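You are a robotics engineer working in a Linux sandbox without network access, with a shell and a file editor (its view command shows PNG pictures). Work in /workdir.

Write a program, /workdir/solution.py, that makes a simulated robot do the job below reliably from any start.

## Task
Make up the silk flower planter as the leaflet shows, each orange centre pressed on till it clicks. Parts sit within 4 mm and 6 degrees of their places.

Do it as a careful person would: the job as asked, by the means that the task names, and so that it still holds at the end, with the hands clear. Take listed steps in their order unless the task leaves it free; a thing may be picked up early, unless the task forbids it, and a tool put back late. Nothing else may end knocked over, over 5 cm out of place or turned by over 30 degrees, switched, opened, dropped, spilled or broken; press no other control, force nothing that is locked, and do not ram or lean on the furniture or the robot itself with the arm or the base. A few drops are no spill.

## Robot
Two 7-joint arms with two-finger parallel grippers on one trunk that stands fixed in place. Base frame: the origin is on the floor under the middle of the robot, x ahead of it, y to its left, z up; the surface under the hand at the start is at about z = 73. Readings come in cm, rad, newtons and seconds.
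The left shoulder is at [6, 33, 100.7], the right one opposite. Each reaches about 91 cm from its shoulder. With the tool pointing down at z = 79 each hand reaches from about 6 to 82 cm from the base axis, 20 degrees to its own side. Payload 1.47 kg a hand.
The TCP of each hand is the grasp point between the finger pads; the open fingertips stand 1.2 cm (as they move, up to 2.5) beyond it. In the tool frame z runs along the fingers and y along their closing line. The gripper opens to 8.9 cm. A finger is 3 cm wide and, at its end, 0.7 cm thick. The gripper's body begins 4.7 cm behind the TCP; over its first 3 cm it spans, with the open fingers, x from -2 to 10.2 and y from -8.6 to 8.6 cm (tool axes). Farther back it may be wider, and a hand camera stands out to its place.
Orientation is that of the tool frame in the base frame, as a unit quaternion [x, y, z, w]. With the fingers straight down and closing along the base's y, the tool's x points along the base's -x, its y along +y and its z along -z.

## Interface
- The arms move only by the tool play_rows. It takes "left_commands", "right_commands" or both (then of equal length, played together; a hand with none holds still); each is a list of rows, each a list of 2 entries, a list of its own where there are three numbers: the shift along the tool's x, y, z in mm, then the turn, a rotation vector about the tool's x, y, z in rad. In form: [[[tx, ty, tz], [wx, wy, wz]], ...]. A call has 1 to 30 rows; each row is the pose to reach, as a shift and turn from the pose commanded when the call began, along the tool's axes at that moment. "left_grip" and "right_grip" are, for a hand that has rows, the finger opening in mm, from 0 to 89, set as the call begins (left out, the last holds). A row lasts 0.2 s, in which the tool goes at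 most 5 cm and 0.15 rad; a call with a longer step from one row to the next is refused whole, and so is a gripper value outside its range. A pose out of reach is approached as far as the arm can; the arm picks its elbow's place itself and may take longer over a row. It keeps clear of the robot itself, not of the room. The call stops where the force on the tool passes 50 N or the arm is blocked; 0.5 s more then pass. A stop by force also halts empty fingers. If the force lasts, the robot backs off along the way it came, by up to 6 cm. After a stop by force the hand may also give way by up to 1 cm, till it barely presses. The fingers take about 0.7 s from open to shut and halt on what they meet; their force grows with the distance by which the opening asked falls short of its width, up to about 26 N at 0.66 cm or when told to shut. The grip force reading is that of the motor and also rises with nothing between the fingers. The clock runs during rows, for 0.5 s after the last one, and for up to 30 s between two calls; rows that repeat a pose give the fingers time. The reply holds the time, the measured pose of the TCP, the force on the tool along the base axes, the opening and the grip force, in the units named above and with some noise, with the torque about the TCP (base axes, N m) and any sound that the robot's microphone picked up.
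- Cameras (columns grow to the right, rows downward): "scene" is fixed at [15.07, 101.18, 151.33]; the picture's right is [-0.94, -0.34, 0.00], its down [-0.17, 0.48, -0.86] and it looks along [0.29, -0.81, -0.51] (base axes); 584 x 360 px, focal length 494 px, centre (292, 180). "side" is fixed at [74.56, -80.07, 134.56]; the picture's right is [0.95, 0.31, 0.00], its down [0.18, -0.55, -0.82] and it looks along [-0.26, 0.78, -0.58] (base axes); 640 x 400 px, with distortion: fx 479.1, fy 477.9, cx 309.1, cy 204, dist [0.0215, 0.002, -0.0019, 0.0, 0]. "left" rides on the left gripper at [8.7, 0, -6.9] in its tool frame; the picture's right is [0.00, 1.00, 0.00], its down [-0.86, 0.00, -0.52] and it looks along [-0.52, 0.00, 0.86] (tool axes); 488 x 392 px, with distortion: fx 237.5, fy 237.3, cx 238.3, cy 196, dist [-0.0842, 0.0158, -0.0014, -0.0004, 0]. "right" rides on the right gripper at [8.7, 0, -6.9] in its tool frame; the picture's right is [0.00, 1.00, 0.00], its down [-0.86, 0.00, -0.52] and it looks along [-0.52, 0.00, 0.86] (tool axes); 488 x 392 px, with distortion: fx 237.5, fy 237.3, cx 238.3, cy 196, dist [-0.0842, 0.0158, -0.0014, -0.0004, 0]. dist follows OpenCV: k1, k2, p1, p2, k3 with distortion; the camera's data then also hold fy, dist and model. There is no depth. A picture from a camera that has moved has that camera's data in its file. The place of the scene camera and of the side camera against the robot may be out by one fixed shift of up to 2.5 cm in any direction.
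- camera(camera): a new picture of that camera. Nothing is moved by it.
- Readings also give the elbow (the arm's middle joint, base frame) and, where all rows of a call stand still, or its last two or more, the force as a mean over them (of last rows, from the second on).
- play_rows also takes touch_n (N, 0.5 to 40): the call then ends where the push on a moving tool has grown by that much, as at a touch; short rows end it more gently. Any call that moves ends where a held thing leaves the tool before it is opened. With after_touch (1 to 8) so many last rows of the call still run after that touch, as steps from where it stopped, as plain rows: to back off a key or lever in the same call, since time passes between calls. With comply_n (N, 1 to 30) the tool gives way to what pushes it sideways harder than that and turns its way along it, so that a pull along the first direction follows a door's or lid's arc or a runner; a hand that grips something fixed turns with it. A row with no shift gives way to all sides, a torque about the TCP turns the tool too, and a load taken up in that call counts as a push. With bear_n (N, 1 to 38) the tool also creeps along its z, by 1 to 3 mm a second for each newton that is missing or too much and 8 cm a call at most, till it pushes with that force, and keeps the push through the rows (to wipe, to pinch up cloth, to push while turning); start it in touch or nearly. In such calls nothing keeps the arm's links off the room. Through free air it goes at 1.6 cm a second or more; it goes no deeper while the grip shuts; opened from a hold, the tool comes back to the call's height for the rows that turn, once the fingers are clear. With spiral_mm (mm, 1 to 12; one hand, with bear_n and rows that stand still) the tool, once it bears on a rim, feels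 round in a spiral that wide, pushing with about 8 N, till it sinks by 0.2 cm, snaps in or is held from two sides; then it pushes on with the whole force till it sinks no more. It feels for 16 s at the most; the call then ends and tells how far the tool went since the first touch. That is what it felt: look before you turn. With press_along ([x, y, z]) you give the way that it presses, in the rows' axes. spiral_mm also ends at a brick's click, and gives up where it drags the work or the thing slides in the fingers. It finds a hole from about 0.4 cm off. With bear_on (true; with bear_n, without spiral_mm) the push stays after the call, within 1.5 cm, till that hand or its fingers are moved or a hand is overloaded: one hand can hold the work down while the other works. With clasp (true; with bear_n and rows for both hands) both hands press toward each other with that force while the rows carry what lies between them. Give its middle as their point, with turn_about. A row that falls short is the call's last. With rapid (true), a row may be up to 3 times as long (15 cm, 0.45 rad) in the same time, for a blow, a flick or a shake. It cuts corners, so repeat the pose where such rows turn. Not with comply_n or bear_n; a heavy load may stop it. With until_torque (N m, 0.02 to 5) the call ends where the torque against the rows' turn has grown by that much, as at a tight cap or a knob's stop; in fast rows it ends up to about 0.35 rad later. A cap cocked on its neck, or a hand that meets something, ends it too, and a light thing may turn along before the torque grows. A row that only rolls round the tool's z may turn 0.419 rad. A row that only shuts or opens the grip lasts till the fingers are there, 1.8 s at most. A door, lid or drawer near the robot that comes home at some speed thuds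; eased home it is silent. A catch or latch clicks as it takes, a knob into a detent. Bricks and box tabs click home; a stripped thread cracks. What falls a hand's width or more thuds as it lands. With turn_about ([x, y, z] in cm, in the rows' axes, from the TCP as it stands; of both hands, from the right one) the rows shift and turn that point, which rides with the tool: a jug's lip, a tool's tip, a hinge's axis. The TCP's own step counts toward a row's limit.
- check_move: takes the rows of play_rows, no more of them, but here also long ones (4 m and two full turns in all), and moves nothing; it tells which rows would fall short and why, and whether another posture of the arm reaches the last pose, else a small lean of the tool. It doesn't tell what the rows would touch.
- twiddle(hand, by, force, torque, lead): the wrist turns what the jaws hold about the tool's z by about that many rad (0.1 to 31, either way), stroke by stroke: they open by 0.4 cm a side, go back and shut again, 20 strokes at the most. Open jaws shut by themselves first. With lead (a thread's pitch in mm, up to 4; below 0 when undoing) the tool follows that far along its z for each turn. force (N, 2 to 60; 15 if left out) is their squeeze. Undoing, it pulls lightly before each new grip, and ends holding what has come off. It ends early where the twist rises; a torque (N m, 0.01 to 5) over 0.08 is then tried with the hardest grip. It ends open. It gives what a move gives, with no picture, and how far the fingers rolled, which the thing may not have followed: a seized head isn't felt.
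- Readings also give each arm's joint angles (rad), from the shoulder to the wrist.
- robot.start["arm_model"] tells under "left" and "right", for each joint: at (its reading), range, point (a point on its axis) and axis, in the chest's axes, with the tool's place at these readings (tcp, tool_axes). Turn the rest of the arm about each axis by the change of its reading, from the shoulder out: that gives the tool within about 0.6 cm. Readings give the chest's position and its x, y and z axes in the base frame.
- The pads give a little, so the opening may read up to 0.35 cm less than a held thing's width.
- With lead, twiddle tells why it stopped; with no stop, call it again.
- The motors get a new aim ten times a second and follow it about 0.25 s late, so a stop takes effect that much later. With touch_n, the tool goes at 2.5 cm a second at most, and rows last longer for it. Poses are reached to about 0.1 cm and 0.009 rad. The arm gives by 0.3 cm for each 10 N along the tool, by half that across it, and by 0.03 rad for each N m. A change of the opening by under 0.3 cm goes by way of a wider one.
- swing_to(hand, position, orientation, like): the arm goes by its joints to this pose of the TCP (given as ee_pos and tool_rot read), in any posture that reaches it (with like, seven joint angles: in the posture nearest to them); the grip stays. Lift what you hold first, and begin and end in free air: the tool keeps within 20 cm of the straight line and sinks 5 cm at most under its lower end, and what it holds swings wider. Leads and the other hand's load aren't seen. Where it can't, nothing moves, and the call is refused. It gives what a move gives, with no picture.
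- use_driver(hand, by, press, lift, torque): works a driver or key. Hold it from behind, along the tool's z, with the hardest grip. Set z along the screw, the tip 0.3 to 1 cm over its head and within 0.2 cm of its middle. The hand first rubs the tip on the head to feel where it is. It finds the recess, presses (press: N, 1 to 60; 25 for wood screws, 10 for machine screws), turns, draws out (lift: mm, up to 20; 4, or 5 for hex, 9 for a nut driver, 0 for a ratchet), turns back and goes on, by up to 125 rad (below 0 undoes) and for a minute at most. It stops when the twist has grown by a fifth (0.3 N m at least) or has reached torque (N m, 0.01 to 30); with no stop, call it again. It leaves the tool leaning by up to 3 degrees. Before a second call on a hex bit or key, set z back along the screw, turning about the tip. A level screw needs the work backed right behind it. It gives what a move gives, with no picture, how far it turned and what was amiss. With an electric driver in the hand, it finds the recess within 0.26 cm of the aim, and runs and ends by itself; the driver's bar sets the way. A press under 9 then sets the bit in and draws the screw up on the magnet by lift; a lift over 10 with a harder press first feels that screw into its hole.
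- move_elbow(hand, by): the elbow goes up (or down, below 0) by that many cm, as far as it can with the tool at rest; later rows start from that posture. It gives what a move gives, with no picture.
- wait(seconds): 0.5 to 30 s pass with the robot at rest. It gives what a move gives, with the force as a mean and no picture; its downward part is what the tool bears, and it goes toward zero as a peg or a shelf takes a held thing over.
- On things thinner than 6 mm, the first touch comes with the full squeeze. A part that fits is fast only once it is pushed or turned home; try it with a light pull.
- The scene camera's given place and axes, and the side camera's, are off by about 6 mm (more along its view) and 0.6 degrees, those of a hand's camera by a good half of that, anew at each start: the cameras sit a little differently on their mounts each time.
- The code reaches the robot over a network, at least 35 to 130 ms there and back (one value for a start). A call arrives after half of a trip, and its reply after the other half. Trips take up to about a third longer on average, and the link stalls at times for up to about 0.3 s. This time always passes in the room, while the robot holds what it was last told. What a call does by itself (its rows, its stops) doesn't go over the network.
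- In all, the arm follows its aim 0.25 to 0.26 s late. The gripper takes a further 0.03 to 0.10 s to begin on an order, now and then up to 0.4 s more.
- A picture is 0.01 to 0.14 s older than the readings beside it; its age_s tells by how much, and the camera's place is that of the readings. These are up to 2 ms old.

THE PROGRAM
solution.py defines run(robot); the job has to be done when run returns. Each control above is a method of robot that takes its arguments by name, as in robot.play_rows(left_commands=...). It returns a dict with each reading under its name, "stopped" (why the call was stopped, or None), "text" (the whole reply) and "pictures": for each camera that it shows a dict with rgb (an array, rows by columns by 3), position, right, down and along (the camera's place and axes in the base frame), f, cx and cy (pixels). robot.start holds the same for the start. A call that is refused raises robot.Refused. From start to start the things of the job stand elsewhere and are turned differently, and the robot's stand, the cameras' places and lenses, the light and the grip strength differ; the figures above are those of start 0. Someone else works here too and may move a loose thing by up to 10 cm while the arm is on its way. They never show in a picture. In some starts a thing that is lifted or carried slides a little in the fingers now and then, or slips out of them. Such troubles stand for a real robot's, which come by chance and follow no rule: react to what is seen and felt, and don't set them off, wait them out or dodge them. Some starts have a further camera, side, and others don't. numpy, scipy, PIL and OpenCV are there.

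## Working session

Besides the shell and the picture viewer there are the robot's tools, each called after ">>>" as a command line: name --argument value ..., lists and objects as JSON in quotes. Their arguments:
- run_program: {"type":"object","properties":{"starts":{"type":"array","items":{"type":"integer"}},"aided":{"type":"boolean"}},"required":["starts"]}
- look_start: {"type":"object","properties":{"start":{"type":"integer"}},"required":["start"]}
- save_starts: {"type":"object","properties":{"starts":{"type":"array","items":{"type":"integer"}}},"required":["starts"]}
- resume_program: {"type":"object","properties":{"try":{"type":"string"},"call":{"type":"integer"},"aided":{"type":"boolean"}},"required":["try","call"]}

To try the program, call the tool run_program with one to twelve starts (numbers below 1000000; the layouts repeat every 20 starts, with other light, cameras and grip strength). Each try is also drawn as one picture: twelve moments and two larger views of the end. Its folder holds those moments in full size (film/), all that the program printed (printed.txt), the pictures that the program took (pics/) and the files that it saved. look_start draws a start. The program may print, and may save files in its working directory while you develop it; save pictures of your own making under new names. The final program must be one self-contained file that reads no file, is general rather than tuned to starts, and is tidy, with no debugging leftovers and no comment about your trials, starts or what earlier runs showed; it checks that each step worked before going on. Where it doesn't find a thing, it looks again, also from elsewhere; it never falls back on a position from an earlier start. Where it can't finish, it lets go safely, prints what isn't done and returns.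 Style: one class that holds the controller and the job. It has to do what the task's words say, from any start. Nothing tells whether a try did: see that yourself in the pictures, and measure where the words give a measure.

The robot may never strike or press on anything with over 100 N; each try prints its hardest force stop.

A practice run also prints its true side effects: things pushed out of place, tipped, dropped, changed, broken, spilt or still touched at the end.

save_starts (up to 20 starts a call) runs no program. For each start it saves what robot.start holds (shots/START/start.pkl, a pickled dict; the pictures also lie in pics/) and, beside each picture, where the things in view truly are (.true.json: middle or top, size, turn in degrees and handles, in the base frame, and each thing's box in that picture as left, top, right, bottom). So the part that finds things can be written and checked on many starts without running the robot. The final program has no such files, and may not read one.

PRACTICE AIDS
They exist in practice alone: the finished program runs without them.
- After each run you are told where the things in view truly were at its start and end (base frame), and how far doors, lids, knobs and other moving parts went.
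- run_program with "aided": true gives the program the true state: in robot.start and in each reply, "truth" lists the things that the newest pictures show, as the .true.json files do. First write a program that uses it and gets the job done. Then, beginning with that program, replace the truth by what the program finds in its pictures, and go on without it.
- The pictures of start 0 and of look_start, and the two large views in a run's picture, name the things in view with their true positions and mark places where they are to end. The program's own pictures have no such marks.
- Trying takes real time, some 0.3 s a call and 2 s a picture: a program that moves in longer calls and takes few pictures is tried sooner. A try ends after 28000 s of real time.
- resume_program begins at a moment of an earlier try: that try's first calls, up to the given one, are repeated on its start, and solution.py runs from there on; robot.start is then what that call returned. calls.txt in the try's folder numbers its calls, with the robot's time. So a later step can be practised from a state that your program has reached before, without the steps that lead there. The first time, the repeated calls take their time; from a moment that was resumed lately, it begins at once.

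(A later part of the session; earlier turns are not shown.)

>>> run_program --starts '[309,330,351,373,396,419,424,448,465,487,503,520]' --aided true

```text
start 309: the program ran to its end; ended at 456 s after 247 calls; force stops 0; side effects: none; picture: runs/016_start309/film.png
truly, at the start (base frame, cm): flower planter middle [59.3, -1.0, 75.4], turned -90.0 degrees; flower stem middle [47.4, 19.1, 80.0], turned -63.0 degrees; leaf pair middle [48.6, 2.7, 73.7], turned -31.0 degrees; flower calyx middle [52.2, 29.8, 73.5], turned 138.0 degrees; large pink petal cup middle [72.8, -28.8, 74.0], turned -180.0 degrees; small pink petal cup middle [65.2, -30.5, 74.0], turned 125.0 degrees; flower stem middle [50.8, 20.9, 80.0], turned -63.0 degrees; leaf pair middle [81.4, 25.2, 73.7], turned 8.0 degrees; flower calyx middle [60.7, 17.9, 73.5], turned -48.0 degrees; large yellow petal cup middle [47.9, -13.2, 74.0], turned -148.0 degrees; small yellow petal cup middle [52.1, -22.5, 74.0], turned 123.0 degrees; flower stem middle [54.1, 22.6, 80.0], turned -63.0 degrees; leaf pair middle [60.4, 31.4, 73.7], turned 10.0 degrees; flower calyx middle [35.4, 18.7, 73.5], turned -170.0 degrees; large purple petal cup middle [66.1, -18.7, 74.0], turned -97.0 degrees; small purple petal cup middle [42.5, -23.5, 74.0], turned -98.0 degrees
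truly, at the end (base frame, cm): flower planter middle [59.3, -1.0, 75.4], turned -90.0 degrees; flower stem middle [60.1, 7.8, 81.0], turned -102.0 degrees; leaf pair middle [60.1, -1.0, 80.8], turned -91.0 degrees; flower calyx middle [52.2, 29.8, 73.5], turned 138.0 degrees; large pink petal cup middle [72.8, -28.8, 74.0], turned -180.0 degrees; small pink petal cup middle [65.2, -30.5, 74.0], turned 125.0 degrees; flower stem middle [60.1, -1.0, 81.0], turned -63.0 degrees; leaf pair middle [81.4, 25.2, 73.7], turned 8.0 degrees; flower calyx middle [60.7, 17.9, 73.5], turned -48.0 degrees; large yellow petal cup middle [47.9, -13.2, 74.0], turned -148.0 degrees; small yellow petal cup middle [52.1, -22.5, 74.0], turned 123.0 degrees; flower stem middle [60.1, -9.8, 81.0], turned -62.0 degrees; leaf pair middle [60.1, -9.8, 80.8], turned -90.0 degrees; flower calyx middle [35.4, 18.7, 73.5], turned -170.0 degrees; large purple petal cup middle [66.1, -18.7, 74.0], turned -97.0 degrees; small purple petal cup middle [42.5, -23.5, 74.0], turned -98.0 degrees
Stopped because no way was found to take a leaf to its place. Steps not done: leaf, calyx, large, small, centre.

start 330: the program ran to its end; ended at 455 s after 269 calls; force stops 0; side effects: none; picture: runs/016_start330/film.png
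truly, at the start (base frame, cm): flower planter middle [59.4, -8.8, 75.4], turned -91.0 degrees; flower stem middle [57.4, 9.0, 80.0], turned -90.0 degrees; leaf pair middle [46.3, 18.1, 73.7], turned 108.0 degrees; flower calyx middle [37.8, 18.1, 73.5], turned 73.0 degrees; large pink petal cup middle [64.6, -29.2, 74.0], turned -150.0 degrees; small pink petal cup middle [37.8, -36.2, 74.0], turned -112.0 degrees; flower stem middle [61.2, 9.0, 80.0], turned -90.0 degrees; leaf pair middle [56.0, 16.6, 73.7], turned 10.0 degrees; flower calyx middle [38.9, 10.4, 73.5], turned 134.0 degrees; large yellow petal cup middle [80.6, -33.2, 74.0], turned 59.0 degrees; small yellow petal cup middle [48.6, -5.0, 74.0], turned 89.0 degrees; flower stem middle [65.0, 9.0, 80.0], turned -90.0 degrees; leaf pair middle [76.4, 20.3, 73.7], turned -2.0 degrees; flower calyx middle [48.9, -17.2, 73.5], turned -83.0 degrees; large purple petal cup middle [47.2, -25.2, 74.0], turned 98.0 degrees; small purple petal cup middle [56.3, -26.2, 74.0], turned 30.0 degrees
truly, at the end (base frame, cm): flower planter middle [59.4, -8.8, 75.4], turned -91.0 degrees; flower stem middle [60.1, -17.7, 81.0], turned -100.0 degrees; leaf pair middle [60.2, -8.9, 80.8], turned 89.0 degrees; flower calyx middle [37.8, 18.1, 73.5], turned 73.0 degrees; large pink petal cup middle [64.6, -29.2, 74.0], turned -150.0 degrees; small pink petal cup middle [37.8, -36.2, 74.0], turned -112.0 degrees; flower stem middle [60.2, -8.9, 81.0], turned -100.0 degrees; leaf pair middle [60.1, -17.6, 80.8], turned -91.0 degrees; flower calyx middle [38.9, 10.4, 73.5], turned 134.0 degrees; large yellow petal cup middle [80.6, -33.2, 74.0], turned 59.0 degrees; small yellow petal cup middle [48.6, -5.0, 74.0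], turned 89.0 degrees; flower stem middle [60.4, 0.0, 81.0], turned -80.0 degrees; leaf pair middle [76.4, 20.3, 73.7], turned -2.0 degrees; flower calyx middle [48.9, -17.2, 73.5], turned -83.0 degrees; large purple petal cup middle [47.2, -25.2, 74.0], turned 98.0 degrees; small purple petal cup middle [56.3, -26.2, 74.0], turned 30.0 degrees
Stopped because no way was found to take a leaf to its place. Steps not done: leaf, calyx, large, small, centre.

start 351: the program ran to its end; ended at 157 s after 137 calls; force stops 0; side effects: none; picture: runs/016_start351/film.png
truly, at the start (base frame, cm): flower planter middle [54.3, 4.0, 75.4], turned -90.0 degrees; flower stem middle [54.0, 22.0, 80.0], turned -87.0 degrees; leaf pair middle [44.1, 10.4, 73.7], turned -130.0 degrees; flower calyx middle [44.0, 19.6, 73.5], turned -149.0 degrees; large pink petal cup middle [40.5, -5.9, 74.0], turned 115.0 degrees; small pink petal cup middle [30.3, -20.5, 74.0], turned -160.0 degrees; flower stem middle [57.8, 22.2, 80.0], turned -87.0 degrees; leaf pair middle [33.9, 16.0, 73.7], turned -147.0 degrees; flower calyx middle [33.7, 26.2, 73.5], turned -49.0 degrees; large yellow petal cup middle [48.4, -16.9, 74.0], turned -155.0 degrees; small yellow petal cup middle [63.1, 10.4, 74.0], turned 31.0 degrees; flower stem middle [61.6, 22.4, 80.0], turned -87.0 degrees; leaf pair middle [67.4, 34.0, 73.7], turned 79.0 degrees; flower calyx middle [32.4, 36.8, 73.5], turned -54.0 degrees; large purple petal cup middle [60.9, -15.3, 74.0], turned 15.0 degrees; small purple petal cup middle [45.8, -25.5, 74.0], turned -155.0 degrees
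truly, at the end (base frame, cm): flower planter middle [54.3, 4.0, 75.4], turned -90.0 degrees; flower stem middle [54.0, 22.0, 80.0], turned -87.0 degrees; leaf pair middle [44.1, 10.4, 73.7], turned -130.0 degrees; flower calyx middle [44.0, 19.6, 73.5], turned -149.0 degrees; large pink petal cup middle [40.5, -5.9, 74.0], turned 115.0 degrees; small pink petal cup middle [30.3, -20.5, 74.0], turned -160.0 degrees; flower stem middle [57.8, 22.2, 80.0], turned -87.0 degrees; leaf pair middle [33.9, 16.0, 73.7], turned -147.0 degrees; flower calyx middle [33.7, 26.2, 73.5], turned -49.0 degrees; large yellow petal cup middle [48.4, -16.9, 74.0], turned -155.0 degrees; small yellow petal cup middle [63.1, 10.4, 74.0], turned 31.0 degrees; flower stem middle [61.6, 22.4, 80.0], turned -87.0 degrees; leaf pair middle [67.4, 34.0, 73.7], turned 79.0 degrees; flower calyx middle [32.4, 36.8, 73.5], turned -54.0 degrees; large purple petal cup middle [60.9, -15.3, 74.0], turned 15.0 degrees; small purple petal cup middle [45.8, -25.5, 74.0], turned -155.0 degrees
Stopped because not all the parts were found. Steps not done: bow, stem, leaf, calyx, large, small, centre.

start 373: the program ran to its end; ended at 164 s after 137 calls; force stops 0; side effects: none; picture: runs/016_start373/film.png
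truly, at the start (base frame, cm): flower planter middle [53.1, 7.1, 75.4], turned -100.0 degrees; flower stem middle [47.4, 24.0, 80.0], turned -90.0 degrees; leaf pair middle [42.9, 32.5, 73.7], turned -101.0 degrees; flower calyx middle [24.9, 12.4, 73.5], turned -147.0 degrees; large pink petal cup middle [32.1, -7.2, 74.0], turned -76.0 degrees; small pink petal cup middle [35.5, 1.6, 74.0], turned -152.0 degrees; flower stem middle [51.2, 24.0, 80.0], turned -90.0 degrees; leaf pair middle [54.0, 31.4, 73.7], turned 175.0 degrees; flower calyx middle [34.0, 21.0, 73.5], turned -47.0 degrees; large yellow petal cup middle [40.9, 16.8, 74.0], turned -1.0 degrees; small yellow petal cup middle [26.1, 0.9, 74.0], turned -80.0 degrees; flower stem middle [55.0, 24.0, 80.0], turned -90.0 degrees; leaf pair middle [70.5, 29.9, 73.7], turned 139.0 degrees; flower calyx middle [32.5, 34.4, 73.5], turned 65.0 degrees; large purple petal cup middle [54.4, -12.8, 74.0], turned 69.0 degrees; small purple petal cup middle [28.1, -21.5, 74.0], turned 102.0 degrees
truly, at the end (base frame, cm): flower planter middle [53.1, 7.1, 75.4], turned -100.0 degrees; flower stem middle [47.4, 24.0, 80.0], turned -90.0 degrees; leaf pair middle [42.9, 32.5, 73.7], turned -101.0 degrees; flower calyx middle [24.9, 12.4, 73.5], turned -147.0 degrees; large pink petal cup middle [32.1, -7.2, 74.0], turned -76.0 degrees; small pink petal cup middle [35.5, 1.6, 74.0], turned -152.0 degrees; flower stem middle [51.2, 24.0, 80.0], turned -90.0 degrees; leaf pair middle [54.0, 31.4, 73.7], turned 175.0 degrees; flower calyx middle [34.0, 21.0, 73.5], turned -47.0 degrees; large yellow petal cup middle [40.9, 16.8, 74.0], turned -1.0 degrees; small yellow petal cup middle [26.1, 0.9, 74.0],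 turned -80.0 degrees; flower stem middle [55.0, 24.0, 80.0], turned -90.0 degrees; leaf pair middle [70.5, 29.9, 73.7], turned 139.0 degrees; flower calyx middle [32.5, 34.4, 73.5], turned 65.0 degrees; large purple petal cup middle [54.4, -12.8, 74.0], turned 69.0 degrees; small purple petal cup middle [28.1, -21.5, 74.0], turned 102.0 degrees
Stopped because not all the parts were found. Steps not done: bow, stem, leaf, calyx, large, small, centre.

start 396: the program ran to its end; ended at 1054 s after 638 calls; force stops 0; side effects: none; picture: runs/016_start396/film.png
truly, at the start (base frame, cm): flower planter middle [65.2, 0.8, 75.4], turned 91.0 degrees; flower stem middle [63.4, 17.9, 80.0], turned -87.0 degrees; leaf pair middle [40.4, 22.3, 73.7], turned 37.0 degrees; flower calyx middle [49.2, 34.3, 73.5], turned 89.0 degrees; large pink petal cup middle [42.0, -17.8, 74.0], turned 147.0 degrees; small pink petal cup middle [56.8, -8.3, 74.0], turned 175.0 degrees; flower stem middle [67.2, 18.1, 80.0], turned -87.0 degrees; leaf pair middle [61.3, 30.1, 73.7], turned 147.0 degrees; flower calyx middle [55.2, 3.2, 73.5], turned -95.0 degrees; large yellow petal cup middle [52.2, -18.8, 74.0], turned -1.0 degrees; small yellow petal cup middle [44.1, -30.1, 74.0], turned -60.0 degrees; flower stem middle [71.0, 18.2, 80.0], turned -87.0 degrees; leaf pair middle [76.8, 29.0, 73.7], turned -154.0 degrees; flower calyx middle [40.7, -7.2, 73.5], turned -94.0 degrees; large purple petal cup middle [62.8, -19.1, 74.0], turned 19.0 degrees; small purple petal cup middle [54.7, -30.3, 74.0], turned -48.0 degrees
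truly, at the end (base frame, cm): flower planter middle [65.2, 0.8, 75.4], turned 91.0 degrees; flower stem middle [64.5, -8.1, 81.0], turned -117.0 degrees; leaf pair middle [64.4, 0.8, 80.8], turned 92.0 degrees; large pink petal cup middle [64.4, -8.1, 86.1], turned 117.0 degrees; small pink petal cup middle [64.5, -8.1, 86.9], turned 165.0 degrees; flower stem middle [64.4, 0.8, 81.0], turned -95.0 degrees; leaf pair middle [64.5, -8.0, 80.8], turned 91.0 degrees; flower calyx middle [64.5, -8.1, 84.6], turned -105.0 degrees; large yellow petal cup middle [64.4, 0.8, 86.1], turned -30.0 degrees; small yellow petal cup middle [64.4, 0.8, 86.9], turned -58.0 degrees; flower stem middle [64.3, 9.6, 81.0], turned -87.0 degrees; leaf pair middle [64.2, 9.6, 80.8], turned 91.0 degrees; flower calyx middle [64.2, 9.5, 84.6], turned -92.0 degrees; large purple petal cup middle [64.3, 9.6, 86.1], turned -13.0 degrees; small purple petal cup middle [64.3, 9.5, 86.9], turned -36.0 degrees; bow pick middle [67.7, 5.2, 77.5], turned 91.0 degrees
The planter is made up.

start 419: the program ran to its end; ended at 1338 s after 775 calls; force stops 0; side effects: none; picture: runs/016_start419/film.png
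truly, at the start (base frame, cm): flower planter middle [59.5, 2.3, 75.4], turned -90.0 degrees; flower stem middle [57.4, 19.0, 80.0], turned -90.0 degrees; leaf pair middle [74.5, 29.7, 73.7], turned -133.0 degrees; flower calyx middle [68.7, 12.5, 73.5], turned -13.0 degrees; large pink petal cup middle [55.4, -19.9, 74.0], turned -96.0 degrees; small pink petal cup middle [50.0, -6.2, 74.0], turned 81.0 degrees; flower stem middle [61.2, 19.0, 80.0], turned -90.0 degrees; leaf pair middle [42.1, 32.8, 73.7], turned -16.0 degrees; flower calyx middle [35.6, 18.7, 73.5], turned -33.0 degrees; large yellow petal cup middle [44.9, -19.4, 74.0], turned -107.0 degrees; small yellow petal cup middle [49.1, 0.9, 74.0], turned 113.0 degrees; flower stem middle [65.0, 19.0, 80.0], turned -90.0 degrees; leaf pair middle [67.1, 29.0, 73.7], turned -80.0 degrees; flower calyx middle [46.5, 25.0, 73.5], turned -24.0 degrees; large purple petal cup middle [41.3, -9.5, 74.0], turned 82.0 degrees; small purple petal cup middle [72.2, -31.8, 74.0], turned 52.0 degrees
truly, at the end (base frame, cm): flower planter middle [59.5, 2.3, 75.4], turned -90.0 degrees; flower stem middle [60.2, 11.1, 81.0], turned -81.0 degrees; leaf pair middle [60.2, 2.3, 80.8], turned -88.0 degrees; flower calyx middle [60.2, 11.1, 84.6], turned 4.0 degrees; large pink petal cup middle [60.2, 11.1, 86.1], turned -96.0 degrees; small pink petal cup middle [60.3, 11.1, 86.9], turned 88.0 degrees; flower stem middle [60.3, -6.5, 81.0], turned -110.0 degrees; leaf pair middle [60.2, 11.1, 80.8], turned -90.0 degrees; flower calyx middle [60.3, 2.2, 84.6], turned -33.0 degrees; large yellow petal cup middle [60.2, 2.3, 86.1], turned -137.0 degrees; small yellow petal cup middle [60.2, 2.3, 86.9], turned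 112.0 degrees; flower stem middle [60.3, 2.3, 81.0], turned -89.0 degrees; leaf pair middle [60.2, -6.5, 80.8], turned 91.0 degrees; flower calyx middle [60.3, -6.5, 84.6], turned -46.0 degrees; large purple petal cup middle [60.3, -6.5, 86.1], turned 53.0 degrees; small purple petal cup middle [60.3, -6.5, 86.9], turned 51.0 degrees
The planter is made up.

start 424: the program ran to its end; ended at 839 s after 530 calls; force stops 0; side effects: none; picture: runs/016_start424/film.png
truly, at the start (base frame, cm): flower planter middle [67.8, 2.5, 75.4], turned -91.0 degrees; flower stem middle [62.4, 19.0, 80.0], turned -90.0 degrees; leaf pair middle [61.7, 28.9, 73.7], turned -111.0 degrees; flower calyx middle [55.2, 26.8, 73.5], turned 85.0 degrees; large pink petal cup middle [44.8, -29.5, 74.0], turned -113.0 degrees; small pink petal cup middle [53.0, -4.6, 74.0], turned 38.0 degrees; flower stem middle [66.2, 19.0, 80.0], turned -90.0 degrees; leaf pair middle [79.7, 29.8, 73.7], turned 121.0 degrees; flower calyx middle [48.8, 32.7, 73.5], turned 33.0 degrees; large yellow petal cup middle [43.2, -1.3, 74.0], turned -48.0 degrees; small yellow petal cup middle [53.6, -31.0, 74.0], turned 11.0 degrees; flower stem middle [70.0, 19.0, 80.0], turned -90.0 degrees; leaf pair middle [70.7, 29.3, 73.7], turned -80.0 degrees; flower calyx middle [53.0, 13.8, 73.5], turned -158.0 degrees; large purple petal cup middle [57.8, -21.5, 74.0], turned 179.0 degrees; small purple petal cup middle [57.1, -14.1, 74.0], turned -48.0 degrees
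truly, at the end (base frame, cm): flower planter middle [67.8, 2.5, 75.4], turned -91.0 degrees; flower stem middle [68.3, -6.3, 81.0], turned -101.0 degrees; leaf pair middle [68.8, 11.3, 80.8], turned -91.0 degrees; flower calyx middle [68.3, -6.4, 84.6], turned 5.0 degrees; large pink petal cup middle [68.7, 11.3, 86.1], turned -83.0 degrees; small pink petal cup middle [68.8, 11.2, 86.9], turned 42.0 degrees; flower stem middle [68.6, 2.5, 81.0], turned -68.0 degrees; leaf pair middle [68.6, 2.5, 80.8], turned 89.0 degrees; flower calyx middle [68.8, 11.3, 84.6], turned -27.0 degrees; large yellow petal cup middle [68.6, 2.4, 86.1], turned -27.0 degrees; small yellow petal cup middle [68.6, 2.5, 86.9], turned 73.0 degrees; flower stem middle [68.7, 11.3, 81.0], turned -90.0 degrees; leaf pair middle [68.4, -6.3, 80.8], turned 88.0 degrees; flower calyx middle [68.6, 2.5, 84.6], turned -156.0 degrees; large purple petal cup middle [68.3, -6.3, 86.1], turned 168.0 degrees; small purple petal cup middle [68.3, -6.3, 86.9], turned -46.0 degrees
The planter is made up.

start 448: the program ran to its end; ended at 826 s after 499 calls; force stops 0; side effects: none; picture: runs/016_start448/film.png
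truly, at the start (base frame, cm): flower planter middle [65.1, -10.0, 75.4], turned -92.0 degrees; flower stem middle [63.5, 8.6, 80.0], turned -97.0 degrees; leaf pair middle [75.5, 19.7, 73.7], turned 170.0 degrees; flower calyx middle [39.4, -17.6, 73.5], turned -145.0 degrees; large pink petal cup middle [72.3, -39.7, 74.0], turned -1.0 degrees; small pink petal cup middle [45.0, -37.3, 74.0], turned -97.0 degrees; flower stem middle [67.2, 8.1, 80.0], turned -97.0 degrees; leaf pair middle [46.3, 22.6, 73.7], turned -16.0 degrees; flower calyx middle [42.0, -7.9, 73.5], turned 137.0 degrees; large yellow petal cup middle [62.5, -29.9, 74.0], turned -66.0 degrees; small yellow petal cup middle [52.6, -17.2, 74.0], turned 25.0 degrees; flower stem middle [71.0, 7.6, 80.0], turned -97.0 degrees; leaf pair middle [51.9, -3.9, 73.7], turned 123.0 degrees; flower calyx middle [44.3, 0.3, 73.5], turned 61.0 degrees; large purple petal cup middle [72.1, -30.2, 74.0], turned 132.0 degrees; small purple petal cup middle [50.2, -29.7, 74.0], turned -6.0 degrees
truly, at the end (base frame, cm): flower planter middle [65.1, -10.0, 75.4], turned -92.0 degrees; flower stem middle [66.2, -1.3, 81.0], turned -105.0 degrees; leaf pair middle [66.2, -1.2, 80.8], turned 88.0 degrees; flower calyx middle [66.2, -1.3, 84.6], turned -144.0 degrees; large pink petal cup middle [66.2, -1.3, 86.1], turned -1.0 degrees; small pink petal cup middle [66.1, -1.3, 86.9], turned -96.0 degrees; flower stem middle [65.9, -10.1, 81.0], turned -97.0 degrees; leaf pair middle [65.5, -18.9, 80.8], turned -93.0 degrees; flower calyx middle [65.5, -18.9, 84.6], turned 137.0 degrees; large yellow petal cup middle [65.9, -10.1, 86.1], turned -36.0 degrees; small yellow petal cup middle [65.8, -10.1,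 86.9], turned 25.0 degrees; flower stem middle [65.5, -18.9, 81.0], turned -98.0 degrees; leaf pair middle [65.8, -10.1, 80.8], turned 88.0 degrees; flower calyx middle [65.9, -10.1, 84.6], turned 60.0 degrees; large purple petal cup middle [65.5, -18.9, 86.1], turned 102.0 degrees; small purple petal cup middle [65.5, -18.9, 86.9], turned -4.0 degrees
The planter is made up.

start 465: the program ran to its end; ended at 1199 s after 724 calls; force stops 0; side effects: none; picture: runs/016_start465/film.png
truly, at the start (base frame, cm): flower planter middle [59.8, -5.3, 75.4], turned -92.0 degrees; flower stem middle [55.0, 12.1, 80.0], turned -94.0 degrees; leaf pair middle [34.7, 1.5, 73.7], turned -19.0 degrees; flower calyx middle [45.4, 21.1, 73.5], turned 88.0 degrees; large pink petal cup middle [38.2, -12.0, 74.0], turned -8.0 degrees; small pink petal cup middle [46.2, -33.7, 74.0], turned -73.0 degrees; flower stem middle [58.8, 11.8, 80.0], turned -94.0 degrees; leaf pair middle [61.7, 24.4, 73.7], turned 20.0 degrees; flower calyx middle [36.9, 14.3, 73.5], turned 46.0 degrees; large yellow petal cup middle [59.2, -29.6, 74.0], turned -163.0 degrees; small yellow petal cup middle [36.7, -24.9, 74.0], turned 75.0 degrees; flower stem middle [62.6, 11.5, 80.0], turned -94.0 degrees; leaf pair middle [77.8, 24.8, 73.7], turned -122.0 degrees; flower calyx middle [43.7, 9.6, 73.5], turned 0.0 degrees; large purple petal cup middle [49.2, -8.8, 74.0], turned -33.0 degrees; small purple petal cup middle [65.2, -21.8, 74.0], turned -2.0 degrees
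truly, at the end (base frame, cm): flower planter middle [59.8, -5.3, 75.4], turned -92.0 degrees; flower stem middle [60.6, -5.3, 81.0], turned -86.0 degrees; leaf pair middle [60.6, -5.4, 80.8], turned -92.0 degrees; flower calyx middle [60.6, -5.3, 84.6], turned 93.0 degrees; large pink petal cup middle [60.9, 3.4, 86.1], turned -47.0 degrees; small pink petal cup middle [46.2, -33.7, 74.0], turned -73.0 degrees; flower stem middle [60.9, 3.5, 81.0], turned -120.0 degrees; leaf pair middle [60.3, -14.1, 80.8], turned -92.0 degrees; flower calyx middle [60.9, 3.5, 84.6], turned 47.0 degrees; large yellow petal cup middle [60.6, -5.3, 86.1], turned 166.0 degrees; small yellow petal cup middle [36.7, -24.9, 74.0], turned 75.0 degrees; flower stem middle [60.3, -14.2, 81.0], turned 6.0 degrees; leaf pair middle [60.9, 3.5, 80.8], turned 86.0 degrees; flower calyx middle [60.3, -14.2, 84.7], turned 2.0 degrees; large purple petal cup middle [60.3, -14.2, 86.2], turned -64.0 degrees; small purple petal cup middle [60.3, -14.1, 87.0], turned 80.0 degrees
Stopped because the yellow small could not be gripped. Steps not done: small, centre.

start 487: the program ran to its end; ended at 833 s after 469 calls; force stops 1, the hardest at 50 N; side effects: none; picture: runs/016_start487/film.png
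truly, at the start (base frame, cm): flower planter middle [66.7, -2.0, 75.4], turned 90.0 degrees; flower stem middle [59.6, 26.5, 80.0], turned -91.0 degrees; leaf pair middle [41.3, 35.9, 73.7], turned 34.0 degrees; flower calyx middle [57.2, 14.4, 73.5], turned -42.0 degrees; large pink petal cup middle [59.4, -22.0, 74.0], turned 127.0 degrees; small pink petal cup middle [46.0, -26.8, 74.0], turned 79.0 degrees; flower stem middle [63.4, 26.5, 80.0], turned -91.0 degrees; leaf pair middle [63.3, 35.9, 73.7], turned 19.0 degrees; flower calyx middle [49.9, 5.5, 73.5], turned 88.0 degrees; large yellow petal cup middle [52.0, -7.4, 74.0], turned -23.0 degrees; small yellow petal cup middle [41.4, 3.2, 74.0], turned -132.0 degrees; flower stem middle [67.2, 26.4, 80.0], turned -91.0 degrees; leaf pair middle [75.7, 32.1, 73.7], turned -51.0 degrees; flower calyx middle [51.3, 33.3, 73.5], turned 8.0 degrees; large purple petal cup middle [71.5, -24.6, 74.0], turned 63.0 degrees; small purple petal cup middle [41.2, -10.4, 74.0], turned -151.0 degrees
truly, at the end (base frame, cm): flower planter middle [66.7, -2.0, 75.4], turned 90.0 degrees; flower stem middle [65.9, -10.8, 81.0], turned -120.0 degrees; leaf pair middle [56.5, 6.1, 74.0], turned 31.0 degrees; flower calyx middle [57.2, 14.4, 73.5], turned -42.0 degrees; large pink petal cup middle [59.4, -22.0, 74.0], turned 127.0 degrees; small pink petal cup middle [46.0, -26.8, 74.0], turned 79.0 degrees; flower stem middle [58.1, 2.5, 73.8], turned 25.0 degrees; leaf pair middle [65.8, 6.8, 80.8], turned -90.0 degrees; flower calyx middle [49.9, 5.5, 73.5], turned 88.0 degrees; large yellow petal cup middle [52.0, -7.4, 74.0], turned -23.0 degrees; small yellow petal cup middle [41.4, 3.2, 74.0], turned -132.0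 degrees; flower stem middle [65.8, 6.8, 81.0], turned -89.0 degrees; leaf pair middle [65.2, -2.1, 78.5], turned -99.0 degrees; flower calyx middle [51.3, 33.3, 73.5], turned 8.0 degrees; large purple petal cup middle [71.5, -24.6, 74.0], turned 63.0 degrees; small purple petal cup middle [41.2, -10.4, 74.0], turned -151.0 degrees
Stopped because no way was found to take a leaf to its place. Steps not done: leaf, calyx, large, small, centre.

start 503: the program ran to its end; ended at 903 s after 533 calls; force stops 0; side effects: none; picture: runs/016_start503/film.png
truly, at the start (base frame, cm): flower planter middle [55.2, 9.6, 75.4], turned -88.0 degrees; flower stem middle [46.4, 30.9, 80.0], turned -97.0 degrees; leaf pair middle [48.4, 40.1, 73.7], turned -114.0 degrees; flower calyx middle [40.1, 20.7, 73.5], turned 124.0 degrees; large pink petal cup middle [45.3, -19.7, 74.0], turned -45.0 degrees; small pink petal cup middle [33.7, 7.8, 74.0], turned 5.0 degrees; flower stem middle [50.1, 30.5, 80.0], turned -97.0 degrees; leaf pair middle [37.6, 40.7, 73.7], turned 59.0 degrees; flower calyx middle [46.2, 3.7, 73.5], turned -154.0 degrees; large yellow petal cup middle [37.1, -1.0, 74.0], turned -47.0 degrees; small yellow petal cup middle [39.9, 8.6, 74.0], turned 79.0 degrees; flower stem middle [53.9, 30.0, 80.0], turned -97.0 degrees; leaf pair middle [41.7, 15.0, 73.7], turned -180.0 degrees; flower calyx middle [64.0, 12.8, 73.5], turned -126.0 degrees; large purple petal cup middle [55.7, -18.4, 74.0], turned -161.0 degrees; small purple petal cup middle [33.5, -15.0, 74.0], turned -157.0 degrees
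truly, at the end (base frame, cm): flower planter middle [55.2, 9.6, 75.4], turned -88.0 degrees; flower stem middle [56.4, 0.8, 81.0], turned -97.0 degrees; leaf pair middle [55.8, 18.5, 80.8], turned -88.0 degrees; flower calyx middle [55.7, 18.4, 84.6], turned 125.0 degrees; large pink petal cup middle [55.7, 18.4, 86.1], turned 4.0 degrees; small pink petal cup middle [55.7, 18.4, 86.9], turned 1.0 degrees; flower stem middle [56.1, 9.7, 81.0], turned -88.0 degrees; leaf pair middle [56.4, 0.9, 80.8], turned 92.0 degrees; flower calyx middle [56.0, 9.6, 84.6], turned -140.0 degrees; large yellow petal cup middle [56.0, 9.7, 86.1], turned -77.0 degrees; small yellow petal cup middle [56.1, 9.7, 86.9], turned 88.0 degrees; flower stem middle [55.7, 18.4, 81.0], turned -87.0 degrees; leaf pair middle [56.0, 9.7, 80.8], turned -89.0 degrees; flower calyx middle [56.4, 0.8, 84.6], turned -159.0 degrees; large purple petal cup middle [56.4, 0.8, 86.1], turned -161.0 degrees; small purple petal cup middle [56.4, 0.8, 86.9], turned -157.0 degrees
The planter is made up.

start 520: the program ran to its end; ended at 901 s after 520 calls; force stops 0; side effects: none; picture: runs/016_start520/film.png
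truly, at the start (base frame, cm): flower planter middle [64.3, -11.0, 75.4], turned -90.0 degrees; flower stem middle [65.1, 10.8, 80.0], turned -103.0 degrees; leaf pair middle [38.5, 2.3, 73.7], turned 48.0 degrees; flower calyx middle [82.6, 26.7, 73.5], turned -160.0 degrees; large pink petal cup middle [64.3, -32.9, 74.0], turned -119.0 degrees; small pink petal cup middle [43.1, -12.6, 74.0], turned 20.0 degrees; flower stem middle [68.8, 9.9, 80.0], turned -103.0 degrees; leaf pair middle [52.5, 9.8, 73.7], turned 144.0 degrees; flower calyx middle [39.4, -5.3, 73.5], turned -103.0 degrees; large yellow petal cup middle [73.7, -6.9, 74.0], turned -178.0 degrees; small yellow petal cup middle [73.5, -23.2, 74.0], turned -142.0 degrees; flower stem middle [72.5, 9.0, 80.0], turned -103.0 degrees; leaf pair middle [50.8, 20.7, 73.7], turned 64.0 degrees; flower calyx middle [56.1, -15.0, 73.5], turned -87.0 degrees; large purple petal cup middle [45.6, -25.3, 74.0], turned 163.0 degrees; small purple petal cup middle [50.7, -9.4, 74.0], turned 170.0 degrees
truly, at the end (base frame, cm): flower planter middle [64.3, -11.0, 75.4], turned -90.0 degrees; flower stem middle [65.1, -11.1, 81.0], turned -113.0 degrees; leaf pair middle [65.2, -11.0, 80.8], turned 90.0 degrees; flower calyx middle [65.1, -19.8, 84.6], turned 139.0 degrees; large pink petal cup middle [65.1, -2.3, 86.1], turned -128.0 degrees; small pink petal cup middle [65.1, -2.3, 86.9], turned 18.0 degrees; flower stem middle [65.1, -19.8, 81.0], turned -104.0 degrees; leaf pair middle [65.2, -19.8, 80.8], turned 88.0 degrees; flower calyx middle [65.1, -2.2, 84.6], turned -102.0 degrees; large yellow petal cup middle [65.1, -11.1, 86.1], turned 142.0 degrees; small yellow petal cup middle [65.1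, -11.1, 86.9], turned -137.0 degrees; flower stem middle [65.1, -2.2, 81.0], turned -112.0 degrees; leaf pair middle [65.2, -2.2, 80.8], turned 91.0 degrees; flower calyx middle [65.1, -11.1, 84.6], turned -96.0 degrees; large purple petal cup middle [65.1, -19.9, 86.1], turned -157.0 degrees; small purple petal cup middle [65.1, -19.9, 86.9], turned 172.0 degrees
The planter is made up.
```

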